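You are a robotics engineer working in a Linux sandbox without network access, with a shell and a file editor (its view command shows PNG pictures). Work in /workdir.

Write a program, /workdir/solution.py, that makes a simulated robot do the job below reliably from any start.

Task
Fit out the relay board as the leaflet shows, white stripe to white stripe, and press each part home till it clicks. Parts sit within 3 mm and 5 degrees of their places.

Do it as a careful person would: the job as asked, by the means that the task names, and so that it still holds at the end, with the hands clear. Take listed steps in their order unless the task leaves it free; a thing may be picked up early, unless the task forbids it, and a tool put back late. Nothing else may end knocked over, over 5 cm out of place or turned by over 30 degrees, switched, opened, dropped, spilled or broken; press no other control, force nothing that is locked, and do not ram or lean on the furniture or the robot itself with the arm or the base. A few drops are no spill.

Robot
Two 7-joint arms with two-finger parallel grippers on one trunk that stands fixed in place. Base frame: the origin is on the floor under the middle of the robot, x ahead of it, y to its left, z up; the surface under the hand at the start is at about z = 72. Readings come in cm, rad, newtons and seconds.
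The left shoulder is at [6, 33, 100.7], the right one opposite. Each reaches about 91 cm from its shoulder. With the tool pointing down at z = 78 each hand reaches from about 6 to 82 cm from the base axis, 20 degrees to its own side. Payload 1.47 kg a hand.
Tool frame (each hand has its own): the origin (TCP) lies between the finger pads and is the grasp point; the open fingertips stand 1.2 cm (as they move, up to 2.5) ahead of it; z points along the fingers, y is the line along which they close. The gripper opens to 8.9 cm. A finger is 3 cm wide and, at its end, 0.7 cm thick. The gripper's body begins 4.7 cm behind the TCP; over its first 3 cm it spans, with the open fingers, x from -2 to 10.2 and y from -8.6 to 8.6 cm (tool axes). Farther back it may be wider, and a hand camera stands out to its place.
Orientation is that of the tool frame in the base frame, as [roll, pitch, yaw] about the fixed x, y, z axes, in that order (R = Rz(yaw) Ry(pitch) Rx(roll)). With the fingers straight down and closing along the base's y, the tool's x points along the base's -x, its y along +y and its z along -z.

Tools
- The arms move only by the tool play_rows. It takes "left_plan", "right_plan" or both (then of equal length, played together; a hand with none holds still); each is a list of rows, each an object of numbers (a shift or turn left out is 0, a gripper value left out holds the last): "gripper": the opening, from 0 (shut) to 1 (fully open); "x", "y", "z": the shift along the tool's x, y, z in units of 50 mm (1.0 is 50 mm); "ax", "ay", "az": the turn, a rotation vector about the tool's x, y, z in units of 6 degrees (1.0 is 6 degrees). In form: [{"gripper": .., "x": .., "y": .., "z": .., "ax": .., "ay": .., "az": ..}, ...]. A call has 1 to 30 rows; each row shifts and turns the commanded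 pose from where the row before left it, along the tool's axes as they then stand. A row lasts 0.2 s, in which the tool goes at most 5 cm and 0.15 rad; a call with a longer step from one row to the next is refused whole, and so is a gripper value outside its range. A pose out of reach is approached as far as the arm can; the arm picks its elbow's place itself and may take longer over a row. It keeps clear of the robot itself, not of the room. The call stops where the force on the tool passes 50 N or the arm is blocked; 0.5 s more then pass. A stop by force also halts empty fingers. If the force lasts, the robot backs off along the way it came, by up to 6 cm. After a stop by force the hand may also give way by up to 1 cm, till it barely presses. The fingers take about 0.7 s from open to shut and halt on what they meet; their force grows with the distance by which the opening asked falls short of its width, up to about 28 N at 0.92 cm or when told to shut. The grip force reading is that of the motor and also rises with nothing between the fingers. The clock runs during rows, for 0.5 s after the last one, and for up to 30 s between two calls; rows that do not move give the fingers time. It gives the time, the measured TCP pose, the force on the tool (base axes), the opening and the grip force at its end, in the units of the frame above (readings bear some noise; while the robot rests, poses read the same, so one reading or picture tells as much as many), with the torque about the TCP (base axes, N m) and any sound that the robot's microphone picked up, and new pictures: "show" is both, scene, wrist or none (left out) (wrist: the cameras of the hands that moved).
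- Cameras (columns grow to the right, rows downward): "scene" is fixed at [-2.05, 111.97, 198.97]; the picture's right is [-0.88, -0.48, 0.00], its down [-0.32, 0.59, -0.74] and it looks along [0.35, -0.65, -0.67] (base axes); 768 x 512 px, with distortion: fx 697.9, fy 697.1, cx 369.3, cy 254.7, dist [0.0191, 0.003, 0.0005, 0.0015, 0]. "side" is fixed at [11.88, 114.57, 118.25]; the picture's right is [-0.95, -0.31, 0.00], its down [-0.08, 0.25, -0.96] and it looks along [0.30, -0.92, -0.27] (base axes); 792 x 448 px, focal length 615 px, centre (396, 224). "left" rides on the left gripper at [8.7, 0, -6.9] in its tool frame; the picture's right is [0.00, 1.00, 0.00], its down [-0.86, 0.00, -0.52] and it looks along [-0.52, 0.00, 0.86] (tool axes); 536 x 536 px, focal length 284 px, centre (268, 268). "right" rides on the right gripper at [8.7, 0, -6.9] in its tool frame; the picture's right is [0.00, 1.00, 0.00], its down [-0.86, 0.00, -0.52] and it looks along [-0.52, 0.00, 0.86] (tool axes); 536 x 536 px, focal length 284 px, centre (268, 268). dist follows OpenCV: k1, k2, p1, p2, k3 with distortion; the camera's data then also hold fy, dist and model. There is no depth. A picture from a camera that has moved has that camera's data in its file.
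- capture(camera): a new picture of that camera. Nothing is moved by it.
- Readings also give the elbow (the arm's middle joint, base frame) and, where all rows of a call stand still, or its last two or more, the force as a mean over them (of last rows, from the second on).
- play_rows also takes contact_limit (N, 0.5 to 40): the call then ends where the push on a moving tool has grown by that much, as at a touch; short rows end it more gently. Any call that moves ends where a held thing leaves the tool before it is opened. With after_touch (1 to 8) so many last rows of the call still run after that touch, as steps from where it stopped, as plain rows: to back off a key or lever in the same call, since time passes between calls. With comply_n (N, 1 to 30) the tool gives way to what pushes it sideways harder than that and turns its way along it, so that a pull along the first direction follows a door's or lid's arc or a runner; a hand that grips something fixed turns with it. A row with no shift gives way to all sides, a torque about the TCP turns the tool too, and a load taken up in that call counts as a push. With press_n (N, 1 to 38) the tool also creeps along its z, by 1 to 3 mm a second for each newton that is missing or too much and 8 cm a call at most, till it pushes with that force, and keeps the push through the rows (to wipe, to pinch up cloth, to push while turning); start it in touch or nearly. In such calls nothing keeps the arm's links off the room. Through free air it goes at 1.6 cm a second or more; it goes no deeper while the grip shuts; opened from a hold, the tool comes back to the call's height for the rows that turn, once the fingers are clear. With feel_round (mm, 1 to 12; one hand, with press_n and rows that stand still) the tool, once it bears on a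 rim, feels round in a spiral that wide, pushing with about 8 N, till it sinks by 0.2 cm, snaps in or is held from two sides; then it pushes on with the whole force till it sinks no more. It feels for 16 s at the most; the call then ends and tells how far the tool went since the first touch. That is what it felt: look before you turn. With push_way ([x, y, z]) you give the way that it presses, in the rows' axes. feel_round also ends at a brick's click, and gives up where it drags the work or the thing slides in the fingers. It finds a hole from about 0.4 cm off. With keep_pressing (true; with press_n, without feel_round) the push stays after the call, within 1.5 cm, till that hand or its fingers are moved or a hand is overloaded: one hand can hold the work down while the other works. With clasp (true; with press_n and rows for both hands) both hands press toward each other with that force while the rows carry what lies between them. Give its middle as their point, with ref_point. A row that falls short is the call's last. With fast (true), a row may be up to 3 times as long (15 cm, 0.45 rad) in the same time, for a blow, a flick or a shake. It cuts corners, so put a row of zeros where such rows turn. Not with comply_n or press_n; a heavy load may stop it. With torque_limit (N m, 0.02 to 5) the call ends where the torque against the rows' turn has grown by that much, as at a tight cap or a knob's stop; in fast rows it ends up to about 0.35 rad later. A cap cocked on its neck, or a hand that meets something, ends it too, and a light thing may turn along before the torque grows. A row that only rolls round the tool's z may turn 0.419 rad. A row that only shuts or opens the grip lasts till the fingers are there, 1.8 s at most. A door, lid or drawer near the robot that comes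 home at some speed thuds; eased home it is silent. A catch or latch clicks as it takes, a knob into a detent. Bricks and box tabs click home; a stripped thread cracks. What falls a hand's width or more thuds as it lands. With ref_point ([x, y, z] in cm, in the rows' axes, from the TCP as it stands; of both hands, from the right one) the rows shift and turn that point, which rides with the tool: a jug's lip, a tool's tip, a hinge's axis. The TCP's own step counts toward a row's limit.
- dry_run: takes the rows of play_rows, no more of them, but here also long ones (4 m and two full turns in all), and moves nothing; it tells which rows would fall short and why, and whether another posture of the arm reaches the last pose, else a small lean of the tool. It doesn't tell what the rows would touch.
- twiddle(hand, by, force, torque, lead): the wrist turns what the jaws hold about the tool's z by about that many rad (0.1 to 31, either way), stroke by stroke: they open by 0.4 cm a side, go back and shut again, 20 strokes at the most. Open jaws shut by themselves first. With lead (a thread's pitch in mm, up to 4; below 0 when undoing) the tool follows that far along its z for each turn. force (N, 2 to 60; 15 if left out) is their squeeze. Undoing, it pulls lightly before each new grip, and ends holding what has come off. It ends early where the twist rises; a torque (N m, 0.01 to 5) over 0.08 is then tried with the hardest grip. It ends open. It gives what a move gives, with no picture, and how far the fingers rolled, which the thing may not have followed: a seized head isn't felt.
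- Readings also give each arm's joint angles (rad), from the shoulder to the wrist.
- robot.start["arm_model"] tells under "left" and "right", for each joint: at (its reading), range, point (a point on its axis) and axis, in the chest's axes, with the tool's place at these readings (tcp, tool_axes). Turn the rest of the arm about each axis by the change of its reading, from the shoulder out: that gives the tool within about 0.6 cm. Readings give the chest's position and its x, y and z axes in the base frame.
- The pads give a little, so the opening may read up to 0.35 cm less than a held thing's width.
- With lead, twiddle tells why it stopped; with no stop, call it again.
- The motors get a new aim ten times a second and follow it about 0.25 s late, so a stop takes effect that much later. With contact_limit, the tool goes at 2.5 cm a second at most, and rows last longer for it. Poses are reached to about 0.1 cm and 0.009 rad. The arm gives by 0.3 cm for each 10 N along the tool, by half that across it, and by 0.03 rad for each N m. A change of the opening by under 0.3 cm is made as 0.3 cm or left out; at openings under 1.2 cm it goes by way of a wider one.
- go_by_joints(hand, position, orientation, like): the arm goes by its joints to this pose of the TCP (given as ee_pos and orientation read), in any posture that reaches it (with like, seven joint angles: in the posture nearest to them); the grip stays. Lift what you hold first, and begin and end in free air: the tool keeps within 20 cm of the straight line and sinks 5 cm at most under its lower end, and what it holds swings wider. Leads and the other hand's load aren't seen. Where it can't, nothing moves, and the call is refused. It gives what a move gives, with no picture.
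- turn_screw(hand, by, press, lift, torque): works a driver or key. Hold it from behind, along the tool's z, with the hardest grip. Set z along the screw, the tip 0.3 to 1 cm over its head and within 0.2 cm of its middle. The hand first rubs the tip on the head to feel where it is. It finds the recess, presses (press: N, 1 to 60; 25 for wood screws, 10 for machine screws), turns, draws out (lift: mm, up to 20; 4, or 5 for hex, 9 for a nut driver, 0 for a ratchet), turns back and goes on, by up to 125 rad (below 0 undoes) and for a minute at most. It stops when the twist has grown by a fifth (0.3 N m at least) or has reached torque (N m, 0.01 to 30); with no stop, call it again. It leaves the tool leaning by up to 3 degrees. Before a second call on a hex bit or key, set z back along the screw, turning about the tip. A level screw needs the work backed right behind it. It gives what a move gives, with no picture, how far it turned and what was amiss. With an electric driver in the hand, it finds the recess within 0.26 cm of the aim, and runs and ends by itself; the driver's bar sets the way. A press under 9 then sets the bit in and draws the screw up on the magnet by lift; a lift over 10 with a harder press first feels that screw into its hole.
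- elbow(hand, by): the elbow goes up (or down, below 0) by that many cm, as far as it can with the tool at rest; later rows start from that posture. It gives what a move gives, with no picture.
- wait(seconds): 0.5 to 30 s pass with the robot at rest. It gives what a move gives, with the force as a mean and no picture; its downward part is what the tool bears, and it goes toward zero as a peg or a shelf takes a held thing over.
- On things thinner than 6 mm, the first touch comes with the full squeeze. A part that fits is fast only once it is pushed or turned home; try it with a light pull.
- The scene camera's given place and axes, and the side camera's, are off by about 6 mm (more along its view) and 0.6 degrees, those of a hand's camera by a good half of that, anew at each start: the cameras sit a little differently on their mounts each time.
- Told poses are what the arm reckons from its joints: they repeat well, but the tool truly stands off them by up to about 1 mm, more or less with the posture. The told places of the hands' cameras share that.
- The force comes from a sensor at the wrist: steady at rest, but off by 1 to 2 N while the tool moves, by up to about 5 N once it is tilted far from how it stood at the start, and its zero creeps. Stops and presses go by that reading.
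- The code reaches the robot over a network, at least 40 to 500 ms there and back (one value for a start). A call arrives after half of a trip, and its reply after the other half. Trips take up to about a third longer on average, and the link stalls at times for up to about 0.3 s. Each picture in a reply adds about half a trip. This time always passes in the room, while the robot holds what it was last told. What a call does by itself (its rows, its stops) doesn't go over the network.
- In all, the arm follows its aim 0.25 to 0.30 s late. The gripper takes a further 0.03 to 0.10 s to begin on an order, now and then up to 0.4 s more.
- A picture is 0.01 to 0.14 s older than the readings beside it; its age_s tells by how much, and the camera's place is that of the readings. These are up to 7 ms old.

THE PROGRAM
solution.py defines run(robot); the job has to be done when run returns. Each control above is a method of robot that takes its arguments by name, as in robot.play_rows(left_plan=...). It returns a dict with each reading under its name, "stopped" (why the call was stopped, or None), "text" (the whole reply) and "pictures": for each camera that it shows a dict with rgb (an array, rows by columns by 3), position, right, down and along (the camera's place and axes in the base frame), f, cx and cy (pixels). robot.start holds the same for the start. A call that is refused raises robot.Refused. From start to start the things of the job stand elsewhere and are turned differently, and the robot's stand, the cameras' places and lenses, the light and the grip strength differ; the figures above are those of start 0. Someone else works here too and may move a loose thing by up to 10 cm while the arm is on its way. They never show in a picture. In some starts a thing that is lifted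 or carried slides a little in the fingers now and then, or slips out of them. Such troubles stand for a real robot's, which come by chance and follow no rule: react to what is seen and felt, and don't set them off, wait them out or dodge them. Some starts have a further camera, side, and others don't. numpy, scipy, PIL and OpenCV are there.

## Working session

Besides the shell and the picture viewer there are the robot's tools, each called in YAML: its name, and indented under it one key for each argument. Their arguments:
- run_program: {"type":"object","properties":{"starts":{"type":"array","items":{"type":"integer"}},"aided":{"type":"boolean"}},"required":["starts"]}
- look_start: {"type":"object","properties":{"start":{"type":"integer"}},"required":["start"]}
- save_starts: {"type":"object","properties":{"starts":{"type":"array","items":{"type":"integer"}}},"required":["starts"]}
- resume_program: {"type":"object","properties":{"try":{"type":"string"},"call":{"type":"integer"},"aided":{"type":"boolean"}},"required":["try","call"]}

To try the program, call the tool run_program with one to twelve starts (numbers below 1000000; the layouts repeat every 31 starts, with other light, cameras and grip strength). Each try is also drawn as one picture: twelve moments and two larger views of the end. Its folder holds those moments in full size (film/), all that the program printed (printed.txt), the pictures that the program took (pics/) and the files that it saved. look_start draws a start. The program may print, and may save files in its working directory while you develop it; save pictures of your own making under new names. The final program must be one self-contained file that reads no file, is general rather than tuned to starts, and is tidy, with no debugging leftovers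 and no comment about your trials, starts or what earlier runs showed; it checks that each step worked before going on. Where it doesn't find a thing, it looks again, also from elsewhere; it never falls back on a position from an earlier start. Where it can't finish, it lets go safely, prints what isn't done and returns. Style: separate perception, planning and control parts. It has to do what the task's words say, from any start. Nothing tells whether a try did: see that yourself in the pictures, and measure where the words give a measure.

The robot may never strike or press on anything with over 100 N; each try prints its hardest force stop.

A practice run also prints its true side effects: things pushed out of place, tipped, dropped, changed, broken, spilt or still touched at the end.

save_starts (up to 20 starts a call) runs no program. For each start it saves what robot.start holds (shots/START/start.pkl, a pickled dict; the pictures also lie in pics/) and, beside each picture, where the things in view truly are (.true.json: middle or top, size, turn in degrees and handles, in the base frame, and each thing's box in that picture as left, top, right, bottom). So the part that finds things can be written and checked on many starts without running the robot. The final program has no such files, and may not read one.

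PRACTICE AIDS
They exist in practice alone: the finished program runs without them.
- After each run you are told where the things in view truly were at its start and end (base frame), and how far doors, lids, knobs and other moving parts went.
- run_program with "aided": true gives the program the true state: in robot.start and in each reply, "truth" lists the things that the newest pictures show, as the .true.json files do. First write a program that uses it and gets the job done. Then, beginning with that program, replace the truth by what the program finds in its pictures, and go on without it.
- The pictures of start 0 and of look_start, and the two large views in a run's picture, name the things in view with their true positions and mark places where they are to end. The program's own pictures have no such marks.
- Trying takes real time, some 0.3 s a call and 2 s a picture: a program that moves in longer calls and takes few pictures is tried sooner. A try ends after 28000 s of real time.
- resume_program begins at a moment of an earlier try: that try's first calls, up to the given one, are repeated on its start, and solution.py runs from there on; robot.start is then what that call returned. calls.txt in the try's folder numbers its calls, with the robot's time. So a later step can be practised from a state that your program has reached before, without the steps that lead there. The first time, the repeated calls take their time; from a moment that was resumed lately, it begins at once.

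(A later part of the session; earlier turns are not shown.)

```bash
cd /workdir; cat dev/src/g_arm.py dev/src/h_plan.py
```

```text
# ======================================================================================
# Planning: the arms
# ======================================================================================

SHOULDER = np.array([6.0, 33.0, 0.0])
UPPER_ARM = np.array([5.25, 0, 29.3])
FOREARM = np.array([-7.75, 0, 34.25])
WRIST = np.array([-7.6, 0, 24.68])
LOWEST = np.array([-3.0, -1.9, -3.0, 0.55, -3.0, 0.12, -2.98])
HIGHEST = np.array([3.0, 1.9, 3.0, 2.85, 3.0, 2.7, 2.98])
SWIVELS = np.arange(-75, 76, 7.5)
# Balls that cover the left arm: the joint that each rides on, its middle there and its radius.
BALLS = np.array([(1, 0, -8, 0, 6), (1, 0, -5, 9, 5.4), (1, 0, 0, 18, 5), (2, 0, 0, -6, 5),
                  (3, 0, 0, 0, 5.5), (3, 0, 8, 0, 5.6), (3, -4, 6, 6, 5), (3, -7.75, 1, 14, 5),
                  (4, 0, 0, -15, 4.8), (4, 0, -4, -8, 4.8), (4, 0, -7.5, 0, 4.8), (5, 0, 0, 0, 4.6),
                  (6, 0, 0, -10, 4.6), (6, 0, 0, -4, 4.6), (6, 0, 0, 2, 4.6)])
FLANGE = np.array([-1, -1, 1])


def zyz_angles(rotation, sign):
    first = np.arctan2(sign * rotation[..., 1, 2], sign * rotation[..., 0, 2])
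    last = np.arctan2(sign * rotation[..., 2, 1], -sign * rotation[..., 2, 0])
    return np.stack([first, sign * np.arccos(np.clip(rotation[..., 2, 2], -1, 1)), last], -1)


def square_to(v, axis):
    return unit(v - (v * axis).sum(-1, keepdims=True) * axis)


class Arm:
    """The kinematics of one arm; the right one mirrors the left."""

    def __init__(self, side, chest):
        self.side = side
        self.shoulder = np.array(chest) + SHOULDER * [1, side, 1]
        self.signs = np.resize([-side, 1], 7)

    def links(self, joints):
        """Rotations and origins of the seven links."""
        angles, rotations, rotation = np.asarray(joints) * self.signs, [], np.eye(3)
        for j in range(7):
            a, b = (0, 1) if j % 2 == 0 else (2, 0)
            step = np.tile(np.eye(3), angles.shape[:-1] + (1, 1))
            step[..., a, a] = step[..., b, b] = np.cos(angles[..., j])
            step[..., b, a], step[..., a, b] = np.sin(angles[..., j]), -np.sin(angles[..., j])
            rotation = rotation @ step
            rotations.append(rotation)
        shoulder = self.shoulder + 0 * angles[..., :3]
        elbow = shoulder + rotations[2] @ UPPER_ARM
        wrist = elbow + rotations[3] @ FOREARM
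        return rotations, [shoulder, shoulder, shoulder + rotations[2] @ (UPPER_ARM * Z), elbow,
                           wrist, wrist, wrist + rotations[5] @ (WRIST - 15 * Z)]

    def tool(self, joints):
        rotations, origins = self.links(joints)
        return frame(rotations[6] * FLANGE, origins[5] + rotations[5] @ WRIST)

    def balls(self, joints):
        rotations, origins = self.links(joints)
        middles = BALLS[:, 1:4] * [1, self.side, 1]
        return np.stack([origins[j] + rotations[j] @ middle
                         for j, middle in zip(BALLS[:, 0].astype(int), middles)], -2)

    def solve(self, tools):
        """For each tool pose, a posture for every swivel and shoulder bend, and which are valid."""
        tip, pointing = tools[:, None, :3, 3], tools[:, None, :3, 2]
        swivel = np.radians(SWIVELS)[:, None]
        upper, fore = np.linalg.norm(UPPER_ARM), np.linalg.norm(FOREARM)
        to_wrist = tip - WRIST[2] * pointing - self.shoulder + 0 * swivel
        offset = -square_to(to_wrist, pointing)
        for _ in range(30):
            length = np.linalg.norm(to_wrist - WRIST[0] * offset, axis=-1, keepdims=True)
            line = (to_wrist - WRIST[0] * offset) / length
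            up = square_to(Z, line)
            out = np.cos(swivel) * up + np.sin(swivel) * self.side * np.cross(up, line)
            rise, fall = (np.arccos(np.clip((a * a + length ** 2 - b * b) / (2 * a * length), -1, 1))
                          for a, b in ((upper, fore), (fore, upper)))
            rise = rise + np.arctan2(UPPER_ARM[0], UPPER_ARM[2])
            fall = fall + np.arctan2(-FOREARM[0], FOREARM[2])
            fore_axis = np.cos(fall) * line - np.sin(fall) * out
            offset = unit(0.3 * offset - 0.7 * square_to(fore_axis, pointing))
        hinge = np.cross(out, line)
        upper_link, fore_link = (np.stack([np.cross(hinge, axis), hinge, axis], -1) for axis in
                                 (np.cos(rise) * line + np.sin(rise) * out, fore_axis))
        wrist = zyz_angles(np.swapaxes(fore_link, -1, -2) @ (tools[:, None, :3, :3] * FLANGE), 1)
        joints = np.concatenate([np.dstack([zyz_angles(upper_link, sign), rise + fall, wrist])
                                 for sign in (1, -1)], 1) * self.signs
        valid = np.abs(self.tool(joints) - tools[:, None]).max((2, 3)) < 0.01
        return joints, valid & ((joints > LOWEST) & (joints < HIGHEST)).all(-1)
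# ======================================================================================
# Planning: postures, routes, grasps and hand-overs
# ======================================================================================

DOWN = frame(np.diag([1.0, -1.0, -1.0]))
CAMERA_SEAT = np.array([8.7, 0, -6.9])
CAMERA_TILT = 31.1
JOINT_WEIGHTS = np.array([0.5, 1, 0.5, 1, 0.5, 0.5, 0.1])
APPROACH = 6.0
LIFT = 7.0
RELEASE = 0.55
TOUCHY = 0.12

# A goal is a tool pose with the posture to take there. A grasp is the tool's pose in a part's
# frame, with the part's width between the pads and the opening with which to come in.
Goal = namedtuple("Goal", "tool joints cost")
Grasp = namedtuple("Grasp", "pose width opening")
Insertion = namedtuple("Insertion", "cost hand roll lean")
Pick = namedtuple("Pick", "hand grasp goal purpose")
Pass = namedtuple("Pass", "giving taking insertion grasp")


def back_off(tool, distance):
    return tool @ frame(position=np.multiply.outer(distance, -Z))


def raised(tool, height):
    return frame(position=np.multiply.outer(height, Z)) @ tool


def slant(tools):
    """Degrees by which the fingers don't point straight down."""
    return np.degrees(np.arccos(np.clip(-tools[..., 2, 2], -1, 1)))


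def grip_width(kind, closing):
    """A part's width along a direction of its frame."""
    return 2 * (kind.half[0] if kind.round else kind.corners[:, np.abs(closing[:2]).argmax()].max())


def top_grasp(kind, roll, lean, cover):
    """The grasp from above, with the camera turned by roll from the stripe."""
    pose = shift(0, 0, kind.top - cover) @ turn(Z, roll) @ DOWN @ turn(Y, lean)
    width = grip_width(kind, pose[:3, 1])
    spare = PAD_HALF * abs(np.sin(np.radians(lean)))
    return Grasp(back_off(pose, fingertip(width) + 0.6 * spare), width, width + 1.3)


def taking_grasp(kind, giving, insertion):
    """The deepest grasp for an insertion that keeps clear of the giving hand, and its cost."""
    giver = placed(giving.pose, hand_boxes(giving.width))
    for tool in back_off(giving.pose, np.array([0, 2, 5])):
        giver += placed(tool, hand_boxes(giving.width + 2 * RELEASE))
    for less in (0, 0.1, 0.2, 0.3, 0.4):
        taking = top_grasp(kind, insertion.roll, insertion.lean, kind.covers[1] - less)
        tools = back_off(taking.pose, np.array([0, 2, APPROACH]))
        if all(clearance(tools, hand_boxes(width), giver, 0.3).min() > 0.2
               for width in (taking.width, taking.opening)):
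            return taking, 3 * less
    return None, None


def side_grasps(part):
    """Tool poses in a part's frame that pinch its sides, with their widths and costs.

    Also tells which of them leave the top free for the other hand.
    """
    kind, rows = part.kind, []
    rolls = np.arange(0, 360, 10) if kind.round else np.add.outer((0, 90, 180, 270), (0, -5, 5, -10, 10))
    from_side = frame(np.c_[-Z, -Y, -X])
    edge = kind.covers[0] - kind.top
    lying = abs(part.pose[2, 2]) < 0.7
    for roll, lean in itertools.product(rolls.ravel(), [-5, 5, *range(-90, 91, 10)]):
        facing = turn(Z, roll) @ from_side @ turn(Y, lean)
        tilt = slant(part.pose @ facing)
        if tilt > (42 if lying else 72):
            continue
        width = grip_width(kind, facing[:3, 1])
        square = roll if kind.round else 90 * np.round(roll / 90)
        deep = 0.35 if kind.round else grip_width(kind, turn(Z, square)[:3, 0]) / 2
        faces = [carry(turn(Z, square), ground_grid((0.05 - deep, deep), (0.05 - kind.top, kind.top),
                                                    side * width / 2, 0.1)[..., [0, 2, 1]].reshape(-1, 3))
                 for side in (1, -1)]
        spare = 0.6 * deep * np.tan(np.radians(min(abs(lean), 45)))
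        holds = [(0, 0)] + [(edge - spare, PAD_HALF), (spare - edge, -PAD_HALF)] * (abs(lean) <= 40)
        for along, aside in holds:
            pivot = shift(0, 0, along) @ facing @ shift(aside, 0, 0)
            local = carry(inverse(pivot), np.array(faces))
            depths = np.arange(-1.0, (1.0 if kind.round else deep) + 0.1, 0.1)
            under = (np.abs(local[..., 0]) < PAD_HALF) & (local[..., 2] < depths[:, None, None])
            areas = 0.01 * under.sum(2).min(1)
            full = 2 * deep * kind.covers[0]
            for depth, area in zip(depths, areas):
                if area > min(0.6 * full, 0.9) * (1.5 if kind.round else 1):
                    cost = 2 * max(0, 1 - area / full) + (tilt / 35) ** 2 + (lean / 25) ** 2 * lying
                    cost += abs(roll - square) / 6 + kind.round * max(0, 0.9 - depth)
                    pose = back_off(pivot, fingertip(width) - depth)
                    rows += [(pose, width, cost, aside > 0), (pose @ turn(Z, 180), width, cost, False)]
    return [np.array(column) for column in zip(*rows)]


class Planner:
    """Chooses poses and postures that the arms reach and that keep clear of everything."""

    def __init__(self, room, hands):
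        self.room, self.hands = room, hands
        self.rests = {}
        for hand in hands.values():
            tool = shift(36, 33 * hand.arm.side, room.table + 26) @ turn(Z, 140 * hand.arm.side) @ DOWN
            self.rests[hand] = self.reach(hand, tool[None], alone=True)

    def other(self, hand):
        return self.hands[OTHER[hand.name]]

    def arm_gap(self, hand, joints, other_joints=None):
        """For each posture, the gap between the arm and the room or the other arm."""
        balls, other = hand.arm.balls(joints), self.other(hand)
        boxes = [box for box in self.room.obstacles() if box.pose[2, 3] + box.half[2] > self.room.table + 9]
        boxes.append(self.room.slab(4))
        gaps = np.min([box_distance(box, balls) for box in boxes], 0)
        if other_joints is not None:
            between_arms = np.linalg.norm(balls[..., None, :] - other.arm.balls(other_joints), axis=-1)
            hand_gaps = [box_distance(b, balls) for b in placed(other.arm.tool(other_joints), other.boxes)]
            gaps = np.min([gaps, (between_arms - BALLS[:, 4]).min(-1) - 2, np.min(hand_gaps, 0) - 1], 0)
        return (gaps - BALLS[:, 4]).min(-1)

    def reach(self, hand, tools, other_joints=None, alone=False):
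        """The best posture at the first tool pose from which the arm follows the rest, or None."""
        joints, valid = hand.arm.solve(tools)
        valid = valid.all(0) & (np.abs(joints - joints[0]).max((0, 2)) < 0.9)
        valid &= [not hand.refused(posture) for posture in joints[0]]
        if not valid.any():
            return None
        joints, swivel = joints[:, valid], np.tile(SWIVELS, 2)[valid]
        if other_joints is None and not alone:
            other_joints = self.other(hand).joints
        gap = self.arm_gap(hand, joints, other_joints).min(0)
        strain = 4 * np.maximum(0, 0.95 - joints[..., 3]) + 4 * np.maximum(0, 0.5 - joints[..., 5])
        strain += 3 * np.maximum(0, np.abs(joints[..., [0, 2, 4, 6]]) - 2.6).sum(-1)
        cost = strain.max(0) + 0.3 * np.maximum(0, 4 - gap) + (swivel / 45) ** 2
        total = np.where(gap > 0.8, cost + 0.4 * np.abs(joints[0] - hand.joints) @ JOINT_WEIGHTS, np.inf)
        best = total.argmin()
        return Goal(tools[0], joints[0, best], cost[best]) if gap[best] > 0.8 else None

    def surroundings(self, hand):
        """What a travelling hand has to keep clear of."""
        other = self.other(hand)
        return self.room.obstacles() + [self.room.slab(3.2)] + placed(other.tool, other.boxes)

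    def route(self, hand, goal):
        """Postures through which the arm gets to a goal by its joints, or None."""
        obstacles, other = self.surroundings(hand), self.other(hand)
        other_balls = other.arm.balls(other.joints)

        def gaps(joints):
            tools = hand.arm.tool(joints)
            inside = carry(inverse(tools), other_balls)
            to_arm = np.min([box_distance(box, inside) - BALLS[:, 4] for box in hand.boxes], (0, 2))
            to_room = np.minimum(clearance(tools, hand.boxes, obstacles), to_arm - 1)
            return np.c_[to_room, self.arm_gap(hand, joints, other.joints)]

        needed = np.minimum(1.8, gaps(np.array([hand.joints, goal.joints])).min(0) - 0.15)

        @functools.cache
        def clear(i, j):
            steps = int(np.abs(stops[i] - stops[j]) @ [25, 40, 25, 30, 15, 20, 8]) + 3
            joints = np.linspace(stops[i], stops[j], min(steps, 90))
            path = hand.arm.tool(joints)[:, :3, 3]
            stray = np.linalg.norm(path - np.linspace(path[0], path[-1], len(path)), axis=1).max()
            if stray > 17 or path[:, 2].min() < path[[0, -1], 2].min() - 4:
                return False
            return not hand.refused(stops[j]) and (gaps(joints) > needed).all()

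        stops = [hand.joints, goal.joints]
        if clear(0, 1):
            return stops[1:]
        for share in (0, 0.5, 1):
            joints = hand.joints + share * (goal.joints - hand.joints)
            tool = hand.arm.tool(joints)
            inward = unit((hand.arm.shoulder + 30 * X - tool[:3, 3]) * [1, 0.5, 0])
            moves = [back * inward + up * Z for back, up in ((0, 5), (6, 5), (4, 12), (14, 10), (24, 14))]
            for postures, valid in zip(*hand.arm.solve(frame(position=np.array(moves)) @ tool)):
                if valid.any():
                    postures = postures[valid]
                    cost = np.abs(postures - joints).sum(1)
                    cost += np.maximum(0, 3 - self.arm_gap(hand, postures, other.joints))
                    stops.append(postures[cost.argmin()])
        vias = range(2, len(stops))
        paths = [(0, i, 1) for i in vias] + [(0, *pair, 1) for pair in itertools.permutations(vias, 2)]
        paths.sort(key=lambda path: len(path) + np.abs(np.diff([stops[i] for i in path], axis=0)).sum())
        for path in paths:
            if all(clear(i, j) for i, j in zip(path, path[1:])):
                return [stops[i] for i in path[1:]]
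        return None

    def looks(self, hand, target, distance, yaw, earlier=()):
        """Goals from which the camera sees a place, the best first; yaw is the camera's side."""
        off_axis = np.radians(CAMERA_TILT - (12 if distance > 21 else 3))
        outward = unit((target - hand.arm.shoulder) * [1, 1, 0])
        options = list(itertools.product(range(-165, 181, 15), (0, 12, 24, 36, -12), (1, 1.25)))
        turned, lean, farther = np.array(options).T
        tools = turn(np.cross(outward, Z), lean) @ turn(Z, yaw + turned) @ DOWN
        rays = tools[:, :3, :3] @ [np.sin(off_axis), 0, -np.cos(off_axis)]
        eyes = target + distance * farther[:, None] * rays
        tools[:, :3, 3] = eyes - tools[:, :3, :3] @ CAMERA_SEAT
        cost = np.abs(turned) / 40 + np.abs(lean) / 18 + 4 * (farther - 1)
        for view in earlier:
            cost += 10 * np.maximum(0, 0.65 - np.linalg.norm(rays - unit(view.eye - target), axis=1))
        cost += 5 * hidden(eyes, target + Z, [b for b in self.room.fixtures] + [self.room.slab(-1)])
        free = clearance(tools, hand.boxes, self.surroundings(hand)) > 1.8
        for i in sorted(np.nonzero(free)[0], key=cost.__getitem__):
            goal = self.reach(hand, tools[[i]])
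            if goal and goal.cost < 3:
                yield goal

    def insertions(self, kind, socket):
        """The ways in which a hand can hold a part to press it into its socket, the best first."""
        seat, found = self.room.seat(kind, socket), []
        rolls = range(-105, 106, 15) if kind.round else (0, 90, 180, 270)
        for roll, lean in itertools.product(rolls, (0, 8, -8, 16, -16)):
            grasp = top_grasp(kind, roll, lean, kind.covers[1])
            tools = raised(seat @ grasp.pose, np.array([APPROACH, 2, -0.3]))
            boxes = hand_boxes(grasp.width + 2 * RELEASE)
            gap = clearance(tools, boxes, self.room.obstacles()).min()
            cost = abs(lean) / 12 + max(0, 1 - gap)
            cost += abs(roll) / 60 if kind.round else (grasp.width > grip_width(kind, X)) * 0.5
            for hand in self.hands.values():
                goal = gap > 0.25 and self.reach(hand, tools, alone=True)
                if goal:
                    found.append(Insertion(cost + goal.cost, hand, roll, lean))
        return sorted(found, key=lambda insertion: insertion.cost)

    def passes(self, giver, kind, grasp, insertions):
        """Ways to pass on a part that the giver has in this grasp, the best first."""
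        taker, choices = self.other(giver), []
        for insertion in [insertion for insertion in insertions if insertion.hand is taker][:25]:
            taking, cost = taking_grasp(kind, grasp, insertion)
            if taking:
                choices.append((insertion.cost + cost, insertion, taking))
        side, options = giver.arm.side, []
        for (cost, insertion, taking), tip, swing, spin, (x, y, z) in itertools.product(
                sorted(choices, key=lambda choice: choice[0])[:5], (25, 35, 45, 55, 65), (0, 25, -25), (0, 25, -25),
                ((45, 0, 10), (45, 0, 13), (51, 0, 13), (39, 0, 11), (45, 8, 12), (45, -8, 12))):
            part = turn(Z, swing) @ turn(X, -side * tip) @ turn(Z, 90 * side) @ DOWN @ inverse(grasp.pose)
            part = frame(part[:3, :3], (x, y, self.room.table + z)) @ turn(Z, spin)
            slants = slant(part @ np.array([grasp.pose, taking.pose]))
            extra = ((slants / 45) ** 2).sum() + abs(swing) / 50 + (abs(x - 45) + abs(y) + z) / 20
            options.append((cost + extra, part, insertion, taking))
        options.sort(key=lambda option: option[0])
        obstacles = self.room.obstacles() + [self.room.slab(2)]
        for _, part, insertion, taking in options[:150]:
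            giving = back_off(part @ grasp.pose, np.array([0, APPROACH]))
            coming = back_off(part @ taking.pose, np.array([APPROACH, 0]))
            if clearance(np.r_[giving, coming], hand_boxes(4.5), obstacles).min() > 1.5:
                give = self.reach(giver, giving, alone=True)
                take = give and give.cost < 1.5 and self.reach(taker, coming, give.joints)
                if take and take.cost < 1.5:
                    yield Pass(give, take, insertion, taking)

    def picks(self, part, insertions, may_shift=True):
        """Ways to pick a part up, the best first: to insert it, to pass it on, or to shift it."""
        kind, obstacles = part.kind, self.room.obstacles(part)
        for _, hand, roll, lean in insertions if part.pose[2, 2] > 0.9 else ():
            grasp = top_grasp(kind, roll, lean, kind.covers[1])
            tools = back_off(part.pose @ grasp.pose, np.array([APPROACH, 2, 0]))
            goal = self.reach(hand, tools, alone=True)
            if goal and clearance(tools, hand_boxes(grasp.opening), obstacles).min() > TOUCHY:
                yield Pick(hand, grasp, goal, "insert")
        poses, widths, costs, passable = side_grasps(part)
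        takers = {insertion.hand for insertion in insertions}
        givers = [hand for hand in self.hands.values() if self.other(hand) in takers]
        best = {hand: min([i.cost for i in insertions if i.hand is not hand], default=0) for hand in givers}
        for hand, grasp, goal in self.grasps(part, poses[passable], widths[passable], costs[passable], best):
            if next(self.passes(hand, kind, grasp, insertions), None):
                yield Pick(hand, grasp, goal, "pass")
        if may_shift:
            either = dict.fromkeys(self.hands.values(), 0)
            for hand, grasp, goal in self.grasps(part, poses, widths, costs, either):
                if next(self.set_downs(hand, part, grasp), None):
                    yield Pick(hand, grasp, goal, "shift")

    def grasps(self, part, poses, widths, costs, hands):
        """Those of the grasps that one of the hands can make; hands maps each to an extra cost."""
        tools, obstacles, options = part.pose @ poses, self.room.obstacles(part), []
        for width in set(widths):
            rows = np.nonzero(widths == width)[0]
            rows = rows[clearance(tools[rows], hand_boxes(width), [self.room.slab(0)]) > 0.13]
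            shut = clearance(tools[rows], hand_boxes(width), obstacles, 0.6)
            rows, shut = rows[shut > TOUCHY], shut[shut > TOUCHY]
            for spare in (0.6, 0.35, 0.22) if len(rows) else ():
                boxes = hand_boxes(width + 2 * spare)
                gap = np.min([shut] + [clearance(back_off(tools[rows], distance), boxes, obstacles, 0.6)
                                       for distance in (0, 2.5, APPROACH)], 0)
                cost = costs[rows] + 3 * (0.6 - spare) + 4 * (0.6 - gap)
                options += [(c + extra, i, hand, width + 2 * spare) for c, i, g in zip(cost, rows, gap)
                            if g > TOUCHY for hand, extra in hands.items()]
        options.sort(key=lambda option: option[0])
        tried, queue = set(), []
        for cost, i, hand, opening in options + [(np.inf, None, None, None)]:
            while queue and queue[0][0] <= cost:
                yield heapq.heappop(queue)[2]
            key = hand and (hand.name, *np.round(poses[i, :3, :3], 2).ravel())
            if key and key not in tried:
                tried.add(key)
                way = np.array([back_off(tools[i], APPROACH), tools[i], raised(tools[i], LIFT)])
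                goal = self.reach(hand, way, self.rests[self.other(hand)].joints)
                if goal and self.clear_of_rest(hand, tools[i]):
                    found = hand, Grasp(poses[i], widths[i], opening), goal
                    heapq.heappush(queue, (cost + goal.cost, len(tried), found))

    def clear_of_rest(self, hand, tool):
        """Whether a hand at this pose, or above it, keeps clear of the other at rest."""
        resting = placed(self.rests[self.other(hand)].tool, hand_boxes(FULL_OPEN))
        return clearance(raised(tool, np.array([0, 8.0])), hand_boxes(FULL_OPEN), resting, 4.0).min() > 3.5

    def set_downs(self, hand, part, grasp):
        """Goals above bare table, with the tool pose that lays the part down there."""
        room, kind = self.room, part.kind
        facing = frame(hand.tool[:3, :3]) @ inverse(grasp.pose) if hand.load else part.pose
        up = facing[2, :3] * ([1, 1, abs(facing[2, 2]) > 0.8] if kind.round else 1)
        if not kind.round or up[2]:
            up = np.sign(up) * (np.abs(up) == np.abs(up).max())
        flat = frame(Rotation.align_vectors(Z, unit(up))[0].as_matrix())
        heading = np.degrees(np.arctan2(-flat[1, 2], -flat[0, 2]))
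        lowest = kind.half[0] if kind.round and not up[2] else -carry(flat, kind.corners)[:, 2].min()
        spots = ground_grid((34, 56), (-22, 23), room.table, 2.0).reshape(-1, 3)
        bare = ndimage.uniform_filter(np.float32(room.bare > 0.4 * room.seen), 9)
        cells = ((spots - room.grid[0, 0])[:, :2] / 0.5).astype(int)
        gap = np.min([box_distance(box, spots + Z) for box in room.obstacles(part)], 0)
        cost = np.maximum(0, 7 - gap) + np.linalg.norm(spots[:, :2] - [44, 0], axis=1) / 8
        cost += 5 * (1 - bare[cells[:, 0], cells[:, 1]])
        boxes = hand_boxes(grasp.width + 2 * RELEASE)
        for i, yaw in itertools.product(cost.argsort()[:8], (0, 45, -45, 90, -90, 135, -135, 180)):
            tool = shift(spots[i] + lowest * Z) @ turn(Z, yaw - heading) @ flat @ grasp.pose
            tool = raised(tool, max(0, 0.1 - clearance(tool[None], boxes, [room.slab(0)])[0]))
            tools = raised(tool, np.array([APPROACH, 0]))
            if clearance(tools, boxes, room.obstacles(part)).min() > 0.5 and self.clear_of_rest(hand, tool):
                goal = self.reach(hand, tools, self.rests[self.other(hand)].joints)
                if goal and goal.cost < 1.5:
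                    yield goal
```

```bash
cd /workdir; cat dev/src/i_control.py dev/src/j_job.py
```

```text
# ======================================================================================
# Control: the robot's tools
# ======================================================================================

ROW_SHIFT, ROW_TURN = 5.0, np.radians(6)
Load = namedtuple("Load", "part grasp")


class Setback(Exception):
    """A step didn't go as planned."""


class Hand:
    """One arm with its gripper and camera, as last read."""

    def __init__(self, name, start):
        self.name, self.camera = name, Camera()
        self.arm = Arm(1 if name == "left" else -1, start["chest position"])
        self.load, self.way_out, self.refusals = None, None, []
        self.read(start)
        self.aim = self.tool

    def read(self, reply):
        turned = Rotation.from_euler("xyz", reply[self.name + "_orientation"]).as_matrix()
        self.tool = frame(turned, reply[self.name + "_ee_pos"])
        self.joints = np.array(reply[self.name + "_joint angles"])
        self.width = reply[self.name + "_width"]

    @property
    def boxes(self):
        """What rides on the tool, in its frame."""
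        held = placed(inverse(self.load.grasp.pose), self.load.part.kind.boxes) if self.load else []
        return hand_boxes(self.width) + held

    @property
    def load_pose(self):
        return self.tool @ inverse(self.load.grasp.pose)

    def grips(self, grasp):
        return -0.5 < self.width - grasp.width < 0.35

    def refused(self, posture):
        return any(np.abs(posture - other).max() < 0.1 for other in self.refusals)


class Rig:
    """Plays the robot's tools and keeps the hands' readings."""

    def __init__(self, robot):
        self.robot, self.clicked = robot, False
        self.hands = {name: Hand(name, robot.start) for name in HANDS}

    def note(self, reply):
        for hand in self.hands.values():
            hand.read(reply)
        self.clicked |= bool(re.search("heard.*(snap|click)", reply["text"]))
        return reply["stopped"]

    def picture(self, hand):
        picture = self.robot.capture(camera=hand.name)["pictures"][hand.name]
        tools = {name: each.tool for name, each in self.hands.items()}
        widths = {name: each.width for name, each in self.hands.items()}
        return View(hand.name, hand.camera, picture, tools, widths)

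    def play(self, hand, rows, **options):
        try:
            return self.note(self.robot.play_rows(**{hand.name + "_plan": rows}, **options))
        except self.robot.Refused as refusal:
            raise Setback(f"the {hand.name} arm refused a move: {refusal}") from None

    def slide(self, hand, *tools, step=3.5, **options):
        """Moves the tool in straight lines through the poses; returns why it stopped short."""
        poses = [hand.aim]
        for tool in tools:
            start, (distance, angle) = poses[-1], apart(poses[-1], tool)
            count = int(max(distance / step, angle / 7)) + 1
            poses += [between(start, tool, (i + 1) / count) for i in range(count)]
        poses = np.array(poses)
        moves = untwist(inverse(poses[:-1]) @ poses[1:]) / np.repeat([ROW_SHIFT, ROW_TURN], 3)
        rows = [dict(zip(("x", "y", "z", "ax", "ay", "az"), move.tolist())) for move in moves]
        stopped = self.play(hand, rows, **options)
        hand.aim = hand.tool if stopped or apart(hand.tool, tools[-1])[0] > 0.5 else tools[-1]
        return stopped

    def grip(self, hand, opening):
        self.play(hand, [{"gripper": float(np.clip(opening / FULL_OPEN, 0, 1))}])

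    def swing(self, hand, tool, posture):
        """Goes to a pose by the joints; False if the robot refuses."""
        try:
            stopped = self.note(self.robot.go_by_joints(
                hand=hand.name, position=tool[:3, 3].tolist(), like=posture.tolist(),
                orientation=Rotation.from_matrix(tool[:3, :3]).as_euler("xyz").tolist()))
        except self.robot.Refused:
            hand.refusals.append(posture)
            return False
        arrived = apart(hand.tool, tool)[0] < 0.8
        hand.aim = tool if arrived and not stopped else hand.tool
        if stopped or not arrived:
            raise Setback(f"the {hand.name} arm didn't get where it was sent: {stopped}")
        return True

    def press(self, hand, force, **options):
        """Pushes straight down with a force, from where the tool is in touch."""
        way = (hand.tool[:3, :3].T @ -Z).tolist()
        self.play(hand, [{"z": 0.0}] * 10, press_n=force, push_way=way, **options)
        hand.aim = hand.tool
# ======================================================================================
# Control: the job
# ======================================================================================

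ATTEMPTS = 9
HOVER = BLADE_LENGTH + 0.7
# Looks of the left hand, mirrored for the right: the place from the board's middle, the camera's
# side and its distance.
BOARD_LOOKS = [((0, 3, 0), 180, 26), ((0, 3, 0), 90, 22), ((-3, 4, 0), 15, 21), ((-2, 4, 0), -90, 24)]
TABLE_LOOKS = [((-22, 22, -2), -150, 36), ((0, 30, -2), -140, 36), ((2, 22, -2), 140, 34),
               ((-20, 3, -2), 90, 30)]


class Job:
    """The steps of the job; each checks its result and raises Setback if that is amiss."""

    def __init__(self, robot):
        self.rig = Rig(robot)
        self.hands = list(self.rig.hands.values())
        wall = min((hand.arm.balls(hand.joints)[:, 1] - BALLS[:, 4]).min() for hand in self.hands)
        self.room = Room(wall - 0.3, np.random.default_rng(0))
        self.planner = Planner(self.room, self.rig.hands)
        self.other = self.planner.other

    # ---------------------------------------------------------------- getting about

    def go(self, hand, goal):
        """Takes a hand to a goal through free air; False if there is no way."""
        for _ in range(3):
            postures = goal and self.planner.route(hand, goal)
            if not postures:
                return False
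            tools = [hand.arm.tool(posture) for posture in postures[:-1]] + [goal.tool]
            if all(self.rig.swing(hand, tool, posture) for tool, posture in zip(tools, postures)):
                return True
        return False

    def park(self, hand):
        rest = self.planner.rests[hand]
        if apart(hand.tool, rest.tool)[0] > 1 and not self.go(hand, rest):
            self.rig.slide(hand, raised(hand.aim, 6), contact_limit=10)
            if not self.go(hand, self.planner.reach(hand, rest.tool[None])):
                raise Setback(f"the {hand.name} arm has no way to its rest")

    def leave(self, hand):
        """Draws a hand straight back from the work."""
        way_out, hand.way_out = hand.way_out, None
        if way_out is not None:
            self.rig.slide(hand, way_out)

    def check_load(self, hand):
        if not hand.grips(hand.load.grasp):
            raise Setback(f"the {hand.load.part.kind.name} has left the {hand.name} hand")

    # ---------------------------------------------------------------- looking

    def look(self, hand, target, distance, yaw, earlier=()):
        """A list with a view of a place, or an empty one if the hand can't get one."""
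        self.park(self.other(hand))
        if hand.width < FULL_OPEN - 0.3:
            self.rig.grip(hand, FULL_OPEN)
        for goal in itertools.islice(self.planner.looks(hand, target, distance, yaw, earlier), 4):
            if self.go(hand, goal):
                return [self.rig.picture(hand)]
        return []

    def look_round(self, hand, looks, turned=0):
        side, views = hand.arm.side, []
        for place, yaw, distance in looks:
            target = self.room.board[:3, 3] + np.multiply(place, [1, side, 1])
            views += self.look(hand, target, distance, side * yaw + turned)
        return views

    def seek_board(self):
        left, right = self.hands
        for hand, x, y, yaw in ((left, 60, -3, 170), (left, 56, 12, -150), (right, 58, -18, 160),
                                (right, 55, 0, -150), (left, 50, 25, 150)):
            for view in self.look(hand, np.array([x, y, self.room.table]), 38, yaw):
                board = find_board(view, self.room.rng)
                if board is not None:
                    return shift(board[:3, 3]) @ turn(Z, np.degrees(untwist(board)[5])), view
        raise Setback("the board is nowhere to be seen")

    def survey(self):
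        """Finds the board, sets the cameras right by it and maps the table."""
        room = self.room
        board, first = self.seek_board()
        room.set_board(board)
        near, far = [first], []
        for hand in self.hands:
            near += self.look_round(hand, BOARD_LOOKS)
            room.set_board(calibrate(near + far, room.board, room.rng))
            room.map_table([view for view in near if view.hand == hand.name])
            for look in TABLE_LOOKS:
                views = self.look_round(hand, [look])
                room.map_table(views)
                far += views
        room.set_board(calibrate(near + far, room.board, room.rng))
        room.find_fixtures(far + [first])
        room.map_table([])
        room.find_parts(near + far)

    def search(self, kind, near):
        """Looks for a missing part, first round the place where it last was."""
        room, views = self.room, []
        if near is not None:
            place = np.array([*near[:2], room.table + 1])
            hand = self.nearer(place)
            for yaw in (180, 90 * hand.arm.side, 0):
                views += self.look(hand, place, 30, yaw, views)
                if len(views) > 1 and self.review(kind, views):
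                    return
        for turned in (0, 50):
            for hand in self.hands:
                views += self.look_round(hand, TABLE_LOOKS + BOARD_LOOKS[:2], turned)
                if self.review(kind, views):
                    return
        raise Setback(f"the {kind.name} is nowhere to be seen")

    def review(self, kind, views):
        self.room.check_parts(views, self.room.parts)
        self.room.find_parts(views)
        return self.room.loose(kind)

    def nearer(self, place):
        return min(self.hands, key=lambda hand: np.linalg.norm(place - hand.arm.shoulder))

    def inspect(self, part, hand):
        """Two close views of a part, by which it and its neighbours are refitted."""
        room, views = self.room, []
        heading = np.degrees(np.arctan2(part.pose[1, 2], part.pose[0, 2]))
        for turned in (50, -50):
            views += self.look(hand, part.place, 18, heading + turned, views)
        if len(views) < 2:
            hand = self.other(hand)
            for turned in (50, -50):
                views += self.look(hand, part.place, 20, heading + turned, views)
        room.check_parts(views, [part], afresh=part)
        room.check_parts(views, [other for other in room.parts
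                                 if other is not part and np.linalg.norm(other.place - part.place) < 9])
        if part not in room.parts:
            room.find_parts(views)
            raise Setback(f"the {part.kind.name} isn't where it was")
        return views

    def sight_load(self, hand, views):
        """Measures anew how a part sits in a hand, by the first view above all."""
        self.check_load(hand)
        part, grasp = hand.load
        finder = self.room.finder(part.kind, hand.load_pose[:3, 3], views, part)
        sighting = finder.near(hand.load_pose)
        if sighting.support < 0.5:
            sighting = max(sighting, finder.anyhow(hand.load_pose[:3, 3]), key=merit)
        if sighting.support < 0.35:
            raise Setback(f"the {part.kind.name} can't be made out in the hand")
        pose = sighting.pose
        if len(views) > 1:
            pose = fit_part(part.kind, pose, views[:1], [], (2, 1.5), [0.05] * 3 + [0.01] * 3).pose
        hand.load = Load(part, grasp._replace(pose=inverse(pose) @ hand.tool))

    # ---------------------------------------------------------------- handling

    def pick(self, part, insertions):
        """Picks a part up; returns the plan by which it did."""
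        guess = next(self.planner.picks(part, insertions), None)
        views = self.inspect(part, guess.hand if guess else self.nearer(part.place))
        for plan in itertools.islice(self.planner.picks(part, insertions), 6):
            self.park(self.other(plan.hand))
            self.rig.grip(plan.hand, plan.grasp.opening)
            if self.go(plan.hand, plan.goal):
                break
        else:
            raise Setback(f"there is no way to take the {part.kind.name}")
        hand, grasp, known = plan.hand, plan.grasp, self.room.known(part)
        view = self.rig.picture(hand)
        fit = fit_part(part.kind, part.pose, [view], known, (4, 2.5, 1.5), [0.1] * 3 + [0.02] * 3)
        if fit.support < 0.35 or apart(fit.pose, part.pose)[0] > 0.4:
            self.room.parts.remove(part)
            raise Setback(f"the {part.kind.name} has moved")
        part.pose = fit_part(part.kind, fit.pose, [view] + views, known, (2, 1.5)).pose
        tool = part.pose @ grasp.pose
        tool = raised(tool, max(0, 0.13 - clearance(tool[None], hand_boxes(grasp.width),
                                                    [self.room.slab(0)])[0]))
        hand.way_out = back_off(tool, APPROACH)
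        if self.rig.slide(hand, back_off(tool, APPROACH - 1.5), tool, step=1.0, contact_limit=6):
            if apart(hand.tool, tool)[0] > 0.3:
                raise Setback(f"the fingers met something on their way to the {part.kind.name}")
            self.rig.slide(hand, back_off(hand.tool, 0.15))
        self.rig.grip(hand, 0)
        if not hand.grips(grasp):
            self.rig.grip(hand, max(grasp.opening, hand.width + 0.6))
            raise Setback(f"the fingers missed the {part.kind.name}")
        hand.load = Load(part, grasp._replace(pose=inverse(part.pose) @ hand.tool))
        part.state, hand.way_out = "held", raised(tool, LIFT)
        self.leave(hand)
        self.check_load(hand)
        return plan

    def set_down(self, hand):
        """Lays the held part on a free spot of the table."""
        self.park(self.other(hand))
        part = hand.load.part
        for goal in itertools.islice(self.planner.set_downs(hand, part, hand.load.grasp), 6):
            if self.go(hand, goal):
                break
        else:
            raise Setback(f"there is no place to lay the {part.kind.name} down")
        self.check_load(hand)
        hand.way_out = goal.tool
        self.rig.slide(hand, raised(goal.tool, -APPROACH - 0.1), step=0.6, contact_limit=4)
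        self.release(hand, "loose")
        self.leave(hand)

    def release(self, hand, state):
        part, grasp = hand.load
        part.pose, part.state, hand.load = hand.load_pose, state, None
        self.rig.grip(hand, grasp.width + 2 * RELEASE)

    def present(self, giver, insertions):
        """Brings both hands to a hand-over; returns its plan."""
        taker, (part, grasp) = self.other(giver), giver.load
        for plan in itertools.islice(self.planner.passes(giver, part.kind, grasp, insertions), 8):
            if apart(giver.tool, plan.giving.tool)[0] > 0.2:
                self.park(taker)
                if not self.go(giver, plan.giving):
                    continue
            self.check_load(giver)
            self.rig.grip(taker, FULL_OPEN)
            if self.go(taker, plan.taking):
                return plan
        raise Setback(f"there is no way to pass the {part.kind.name} on")

    def pass_on(self, giver, insertions):
        """Passes the held part to the other hand, which takes it by its top."""
        taker, part = self.other(giver), giver.load.part
        for _ in range(3):
            plan = self.present(giver, insertions)
            self.sight_load(giver, [self.rig.picture(taker), self.rig.picture(giver)])
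            grasp, _ = taking_grasp(part.kind, giver.load.grasp, plan.insertion)
            if grasp and apart(back_off(giver.load_pose @ grasp.pose, APPROACH), taker.tool)[1] < 22:
                break
        else:
            raise Setback(f"the {part.kind.name} sits badly for passing on")
        pose = giver.load_pose
        tool = pose @ grasp.pose
        taker.way_out = back_off(tool, APPROACH)
        self.rig.grip(taker, grasp.opening)
        if self.rig.slide(taker, back_off(tool, APPROACH - 1.5), tool, step=1.0, contact_limit=6):
            raise Setback(f"the fingers met something on their way to the {part.kind.name}")
        self.rig.grip(taker, 0)
        if not taker.grips(grasp):
            self.rig.grip(taker, max(grasp.opening, taker.width + 0.6))
            raise Setback(f"the fingers missed the {part.kind.name}")
        taker.load, taker.way_out = Load(part, grasp._replace(pose=inverse(pose) @ taker.tool)), None
        giver.way_out = back_off(giver.aim, APPROACH)
        self.release(giver, "held")
        self.leave(giver)
        self.check_load(taker)
        return taker

    def line_up(self, hand, socket, seat):
        """Hovers over the socket and returns the part's seat as this hand's camera sees it."""
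        kind = hand.load.part.kind
        self.rig.slide(hand, raised(seat @ hand.load.grasp.pose, HOVER), step=1.5, contact_limit=5)
        view = self.rig.picture(hand)
        self.sight_load(hand, [view])
        cover = self.room.known()[len(BOARD):] + placed(hand.load_pose, kind.boxes)
        fit = fit_board(view, self.room.board, (5, 3, 2, 1.5), cover)
        if fit.support < 0.4:
            return seat
        seen = self.room.seat(kind, socket, fit.pose)
        return frame(seat[:3, :3], seen[:3, 3])

    def insert(self, hand, socket):
        """Sets the held part's blades into the socket and presses it home."""
        part = hand.load.part
        seat = self.room.seat(part.kind, socket)
        self.park(self.other(hand))
        tools = raised(seat @ hand.load.grasp.pose, np.array([APPROACH, 2, -0.3]))
        if not self.go(hand, self.planner.reach(hand, tools)):
            raise Setback(f"there is no way to {socket}")
        self.check_load(hand)
        hand.way_out, self.rig.clicked = tools[0], False
        for attempt in range(4):
            seat = self.line_up(hand, socket, seat)
            tool = seat @ hand.load.grasp.pose
            if apart(tool, tools[2])[1] > 20:
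                raise Setback(f"the {part.kind.name} sits badly in the hand")
            self.rig.slide(hand, raised(tool, HOVER - 0.15))
            self.rig.slide(hand, raised(tool, -0.3), step=0.2, contact_limit=4)
            self.check_load(hand)
            on_top = hand.tool[2, 3] - tool[2, 3] > 0.7 * BLADE_LENGTH
            if on_top and attempt > 0:
                self.rig.press(hand, 20, feel_round=4)
                on_top = hand.tool[2, 3] - tool[2, 3] > 0.7 * BLADE_LENGTH
            for force in () if on_top else (22, 34):
                if not self.rig.clicked:
                    self.rig.press(hand, force)
            if self.rig.clicked:
                break
        else:
            raise Setback(f"the {part.kind.name} doesn't go into {socket}")
        hand.way_out = raised(hand.tool, APPROACH)
        self.release(hand, "seated")
        part.pose = seat
        self.leave(hand)
        self.confirm(part, seat, [self.rig.picture(hand)])

    def confirm(self, part, seat, views):
        sighting = self.room.finder(part.kind, part.place, views, part).near(seat)
        distance, angle = apart(sighting.pose, seat)
        if sighting.fill.min() < 0.05 and sighting.support < 0.3:
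            self.room.parts.remove(part)
            raise Setback(f"the {part.kind.name} isn't in its socket")

    # ---------------------------------------------------------------- the whole

    def recover(self):
        """Gets both hands clear and empty."""
        for hand in self.hands:
            hand.refusals.clear()
            self.leave(hand)
        for hand in self.hands:
            if hand.load and hand.width < 0.5:
                self.room.parts.remove(hand.load.part)
                hand.load = None
            if hand.load:
                self.set_down(hand)

    def fit(self, kind, socket):
        """Gets a part of this kind into a socket; False if that fails time and again."""
        last_seen = None
        for _ in range(ATTEMPTS):
            try:
                self.recover()
                if not self.room.loose(kind):
                    self.search(kind, last_seen)
                insertions = self.planner.insertions(kind, socket)
                part = min(self.room.loose(kind), key=lambda part: part.failures)
                last_seen = part.place
                part.failures += 1
                plan = self.pick(part, insertions)
                if plan.purpose == "shift":
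                    part.failures -= 1
                    self.set_down(plan.hand)
                    continue
                hand = plan.hand if plan.purpose == "insert" else self.pass_on(plan.hand, insertions)
                self.insert(hand, socket)
                return True
            except Setback as setback:
                print(f"{socket}: {setback}; trying again")
                last_seen = next((hand.tool[:3, 3] for hand in self.hands if hand.load), last_seen)
        return False

    def finish(self):
        for step in (self.recover, *(functools.partial(self.park, hand) for hand in self.hands)):
            try:
                step()
            except Setback as setback:
                print(setback)


def run(robot):
    job, to_do = Job(robot), list(LEAFLET_ORDER)
    try:
        job.survey()
        to_do = [(name, socket) for name, socket in to_do if not job.fit(KINDS[name], socket)]
    except Setback as setback:
        print(setback)
    job.finish()
    for name, socket in to_do:
        print(f"Not done: {name} into {socket}")
    if not to_do:
        print("All parts are pressed home.")
```

```bash
cd /workdir; cat dev/off.py dev/t7.py dev/t11.py dev/lay.py dev/sheet.py
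```

```text
import pickle,sys,time,numpy as np,cv2
sys.path.insert(0,'/workdir/dev')
import subprocess; subprocess.run([sys.executable,'/workdir/dev/build.py'])
from sol import *
import sol
from sheet import sheet
np.set_printoptions(precision=2,suppress=True,linewidth=170)
STARTS=[1,2,3,6,7,9,10,12,15,17,20,21]
def tools(st): return {h:frame(Rotation.from_euler('xyz',st[h+'_orientation']).as_matrix(),st[h+'_ee_pos']) for h in HANDS}
def load(path):
    L=pickle.load(open(path,'rb'));cams={h:Camera() for h in HANDS};V=[]
    for tag,h,p,st in L:
        v=View(h,cams[h],p,tools(st),{k:st[k+'_width'] for k in HANDS});v.tag=tag;v.truth=st.get('truth',[]);V.append(v)
    return V,cams
def dots(im,uv,col=(255,0,0),k=1,r=1.0):
    for u in uv: cv2.circle(im,tuple((((u+.5)*k-.5)*16).astype(int)),int(16*r),col,-1,cv2.LINE_AA,4)
from off import *
R=pickle.load(open('room.pkl','rb'))
from lay import things
TN={'red relay':'red relay','blue relay':'blue relay','terminal block':'terminal block','fuse':'yellow fuse','capacitor':'large capacitor'}
def setup(s):
    V,c=load(f'/workdir/runs/008_start{s}/log.pkl');B,cal,L,H=R[s]
    for h in c:c[h].mount,c[h].tint=cal[h]
    known=placed(B,BOARD)+[x for h in H for x in placed(h,[HOLDER])]+placed(L,[LEAFLET])
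    T={}
    for v in V:
        for t in v.truth:T[(t['name'],tuple(t['centre']))]=t
    return V,B,known,list(T.values())
def err(kind,pose,T):
    c=carry(pose,np.array([0,0,-0.55]))
    t=min([t for t in T if t['name']==TN[kind.name]],key=lambda t:np.linalg.norm(t['centre']-c))
    z=pose[:3,2];az=np.degrees(np.arctan2(z[1],z[0]))
    return c-t['centre'],(t['yaw']-az+180)%360-180,np.degrees(np.arccos(z[2]))-t['tilt']
def overlay(kind,pose,v,k=3,r=45,known=()):
    c=v.project(pose[:3,3]);r=int(3.6*v.focal/np.linalg.norm(v.eye-pose[:3,3]));k=220/(2*r)
    M=np.array([[k,0,110-k*c[0]],[0,k,110-k*c[1]]]);im=cv2.warpAffine(v.raw,M,(220,220),flags=cv2.INTER_CUBIC)
    im=(255*(im/255.)**0.7).astype(np.uint8)
    o=kind.outline(carry(inverse(pose),v.eye));p=v.project(carry(pose,o[:,:3]))
    for u,sg in zip(p,o[:,6]):cv2.circle(im,tuple(((u-c)*k+110).round().astype(int)),1,(255,0,255) if sg else (0,255,255),-1)
    return im
if __name__=='__main__':
  ims=[];lab=[]
  for s in map(int,sys.argv[1:]):
    V,B,known,T=setup(s);rng=np.random.default_rng(0);t0=time.time()
    sv=[v for v in V if v.tag in('survey','board')]
    E=[Evidence(v,known,72.0) for v in sv if v.tag=='survey'];t1=time.time()
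    for kind in KINDS.values():
        lo=kind.half.min()
        grid=np.array([ground_grid((28,88),(B[1,3]-45,B[1,3]+45),72+lo+dz,0.5) for dz in(0.3,1.8)])
        n=3 if 'blue' in kind.name else 1
        for i,p in enumerate(vote(kind,E,grid,n+2)):
            vs=best_views(sv,p,known,3)
            if not vs: print(s,kind.name,i,'no views',p);continue
            g=locate(kind,resting_poses(kind,p,rng),vs,known,72.0,rng)
            e=err(kind,g.pose,T)
            bad=np.linalg.norm(e[0])>0.3 or abs(e[2])>5 or abs((e[1]+45)%90-45)>5
            if bad or i>=n or kind.round: print(s,kind.name[:4],i,len(vs),'e',e[0],'%.0f %.0f'%e[1:],'q',np.array(g.quality),'st %.2f'%g.stripe)
            if i<n: ims.append(overlay(kind,g.pose,vs[0]));lab.append('%d %.2f %.2f'%(s,*g.quality))
    print('time %.1f %.1f'%(t1-t0,time.time()-t1))
  sheet(ims,7,'a.png',lab)
from t7 import *
import types
for s in map(int,sys.argv[1:]):
    V,B,known,T=setup(s);t0=time.time()
    st=pickle.load(open(f'/workdir/shots/{s}/start.pkl','rb'))
    job=Job(types.SimpleNamespace(start=st));room=job.room;P=job.planner
    w0=room.wall
    r=[P.route(h,P.rests[h]) for h in job.hands]
    room.set_board(B);V=[v for v in V if v.tag in('survey','board')]
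    room.map_table(V);room.find_fixtures([v for v in V if v.tag=='survey']);room.map_table([]);room.find_parts(V)
    print('==',s,'wall %.1f -> %.1f'%(w0,room.wall-B[1,3]),'clutter',len(room.clutter),'parts',len(room.parts),'routes',[x and len(x) for x in r],'t %.1f'%(time.time()-t0))
    for h in job.hands: h.joints=P.rests[h].joints;h.tool=P.rests[h].tool
    for name,sock in LEAFLET_ORDER:
        k=KINDS[name];t0=time.time()
        if not room.loose(k): print('  missing',name);continue
        part=room.loose(k)[0];e=err(k,part.pose,T)
        ins=P.insertions(k,sock);t1=time.time()
        p=next(P.picks(part,ins),None);t2=time.time()
        msg='NO PICK'
        if p:
            msg='%s %s slant %.0f open %.2f cost %.1f'%(p.purpose,p.hand.name,slant(p.goal.tool),p.grasp.opening-p.grasp.width,p.goal.cost)
            if p.purpose=='pass':
                q=next(P.passes(p.hand,k,p.grasp,ins));msg+=' | roll %d lean %d cost %.1f slants %.0f %.0f'%(q.insertion.roll,q.insertion.lean,q.insertion.cost,slant(q.giving.tool),slant(q.taking.tool))
        print('  %-8s e %.2f ins L%d R%d'%(sock,np.linalg.norm(e[0]),sum(i.hand.name=='left' for i in ins),sum(i.hand.name=='right' for i in ins)),msg,'t %.1f %.1f'%(t1-t0,t2-t1))
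        part.state='seated';part.pose=room.seat(k,sock)
import json,pickle,glob,numpy as np
def things(s):
    out={}
    for f in sorted(glob.glob(f'/workdir/shots/{s}/pics/*.true.json')):
        for t in json.load(open(f))['things']:
            out[(t['name'],tuple(t['centre']))]=t
    return list(out.values())
if __name__=='__main__':
  for s in range(31):
    d=pickle.load(open(f'/workdir/shots/{s}/start.pkl','rb'))
    print('==',s,d['left_ee_pos'],d['right_ee_pos'],{c:(p['rgb'].shape[:2],p['f']) for c,p in d['pictures'].items()},d['pictures']['scene']['position'])
    for t in things(s): print('    ',t['name'],t['centre'],t['size'],t['yaw'],t['tilt'],t['foot_top_z'], {k:v for k,v in t.items() if k not in('name','centre','size','yaw','tilt','foot_top_z','box')} or '')
import sys,pickle,numpy as np,cv2
def sheet(ims,cols,path,labels=None):
    h=max(i.shape[0] for i in ims); w=max(i.shape[1] for i in ims)
    rows=(len(ims)+cols-1)//cols
    S=np.zeros((rows*h,cols*w,3),np.uint8)
    for k,i in enumerate(ims):
        r,c=divmod(k,cols); S[r*h:r*h+i.shape[0],c*w:c*w+i.shape[1]]=i
        if labels: cv2.putText(S,str(labels[k]),(c*w+4,r*h+18),0,0.55,(255,255,0),2)
    cv2.imwrite(path,S[...,::-1])
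if __name__=='__main__':
    for n,rg in enumerate([range(0,12),range(12,24),range(24,31)]):
        ims=[cv2.resize(pickle.load(open(f'shots/{s}/start.pkl','rb'))['pictures']['scene']['rgb'],(600,400),interpolation=cv2.INTER_AREA) for s in rg]
        sheet(ims,3,f'dev/scene{n}.png',list(rg))
```

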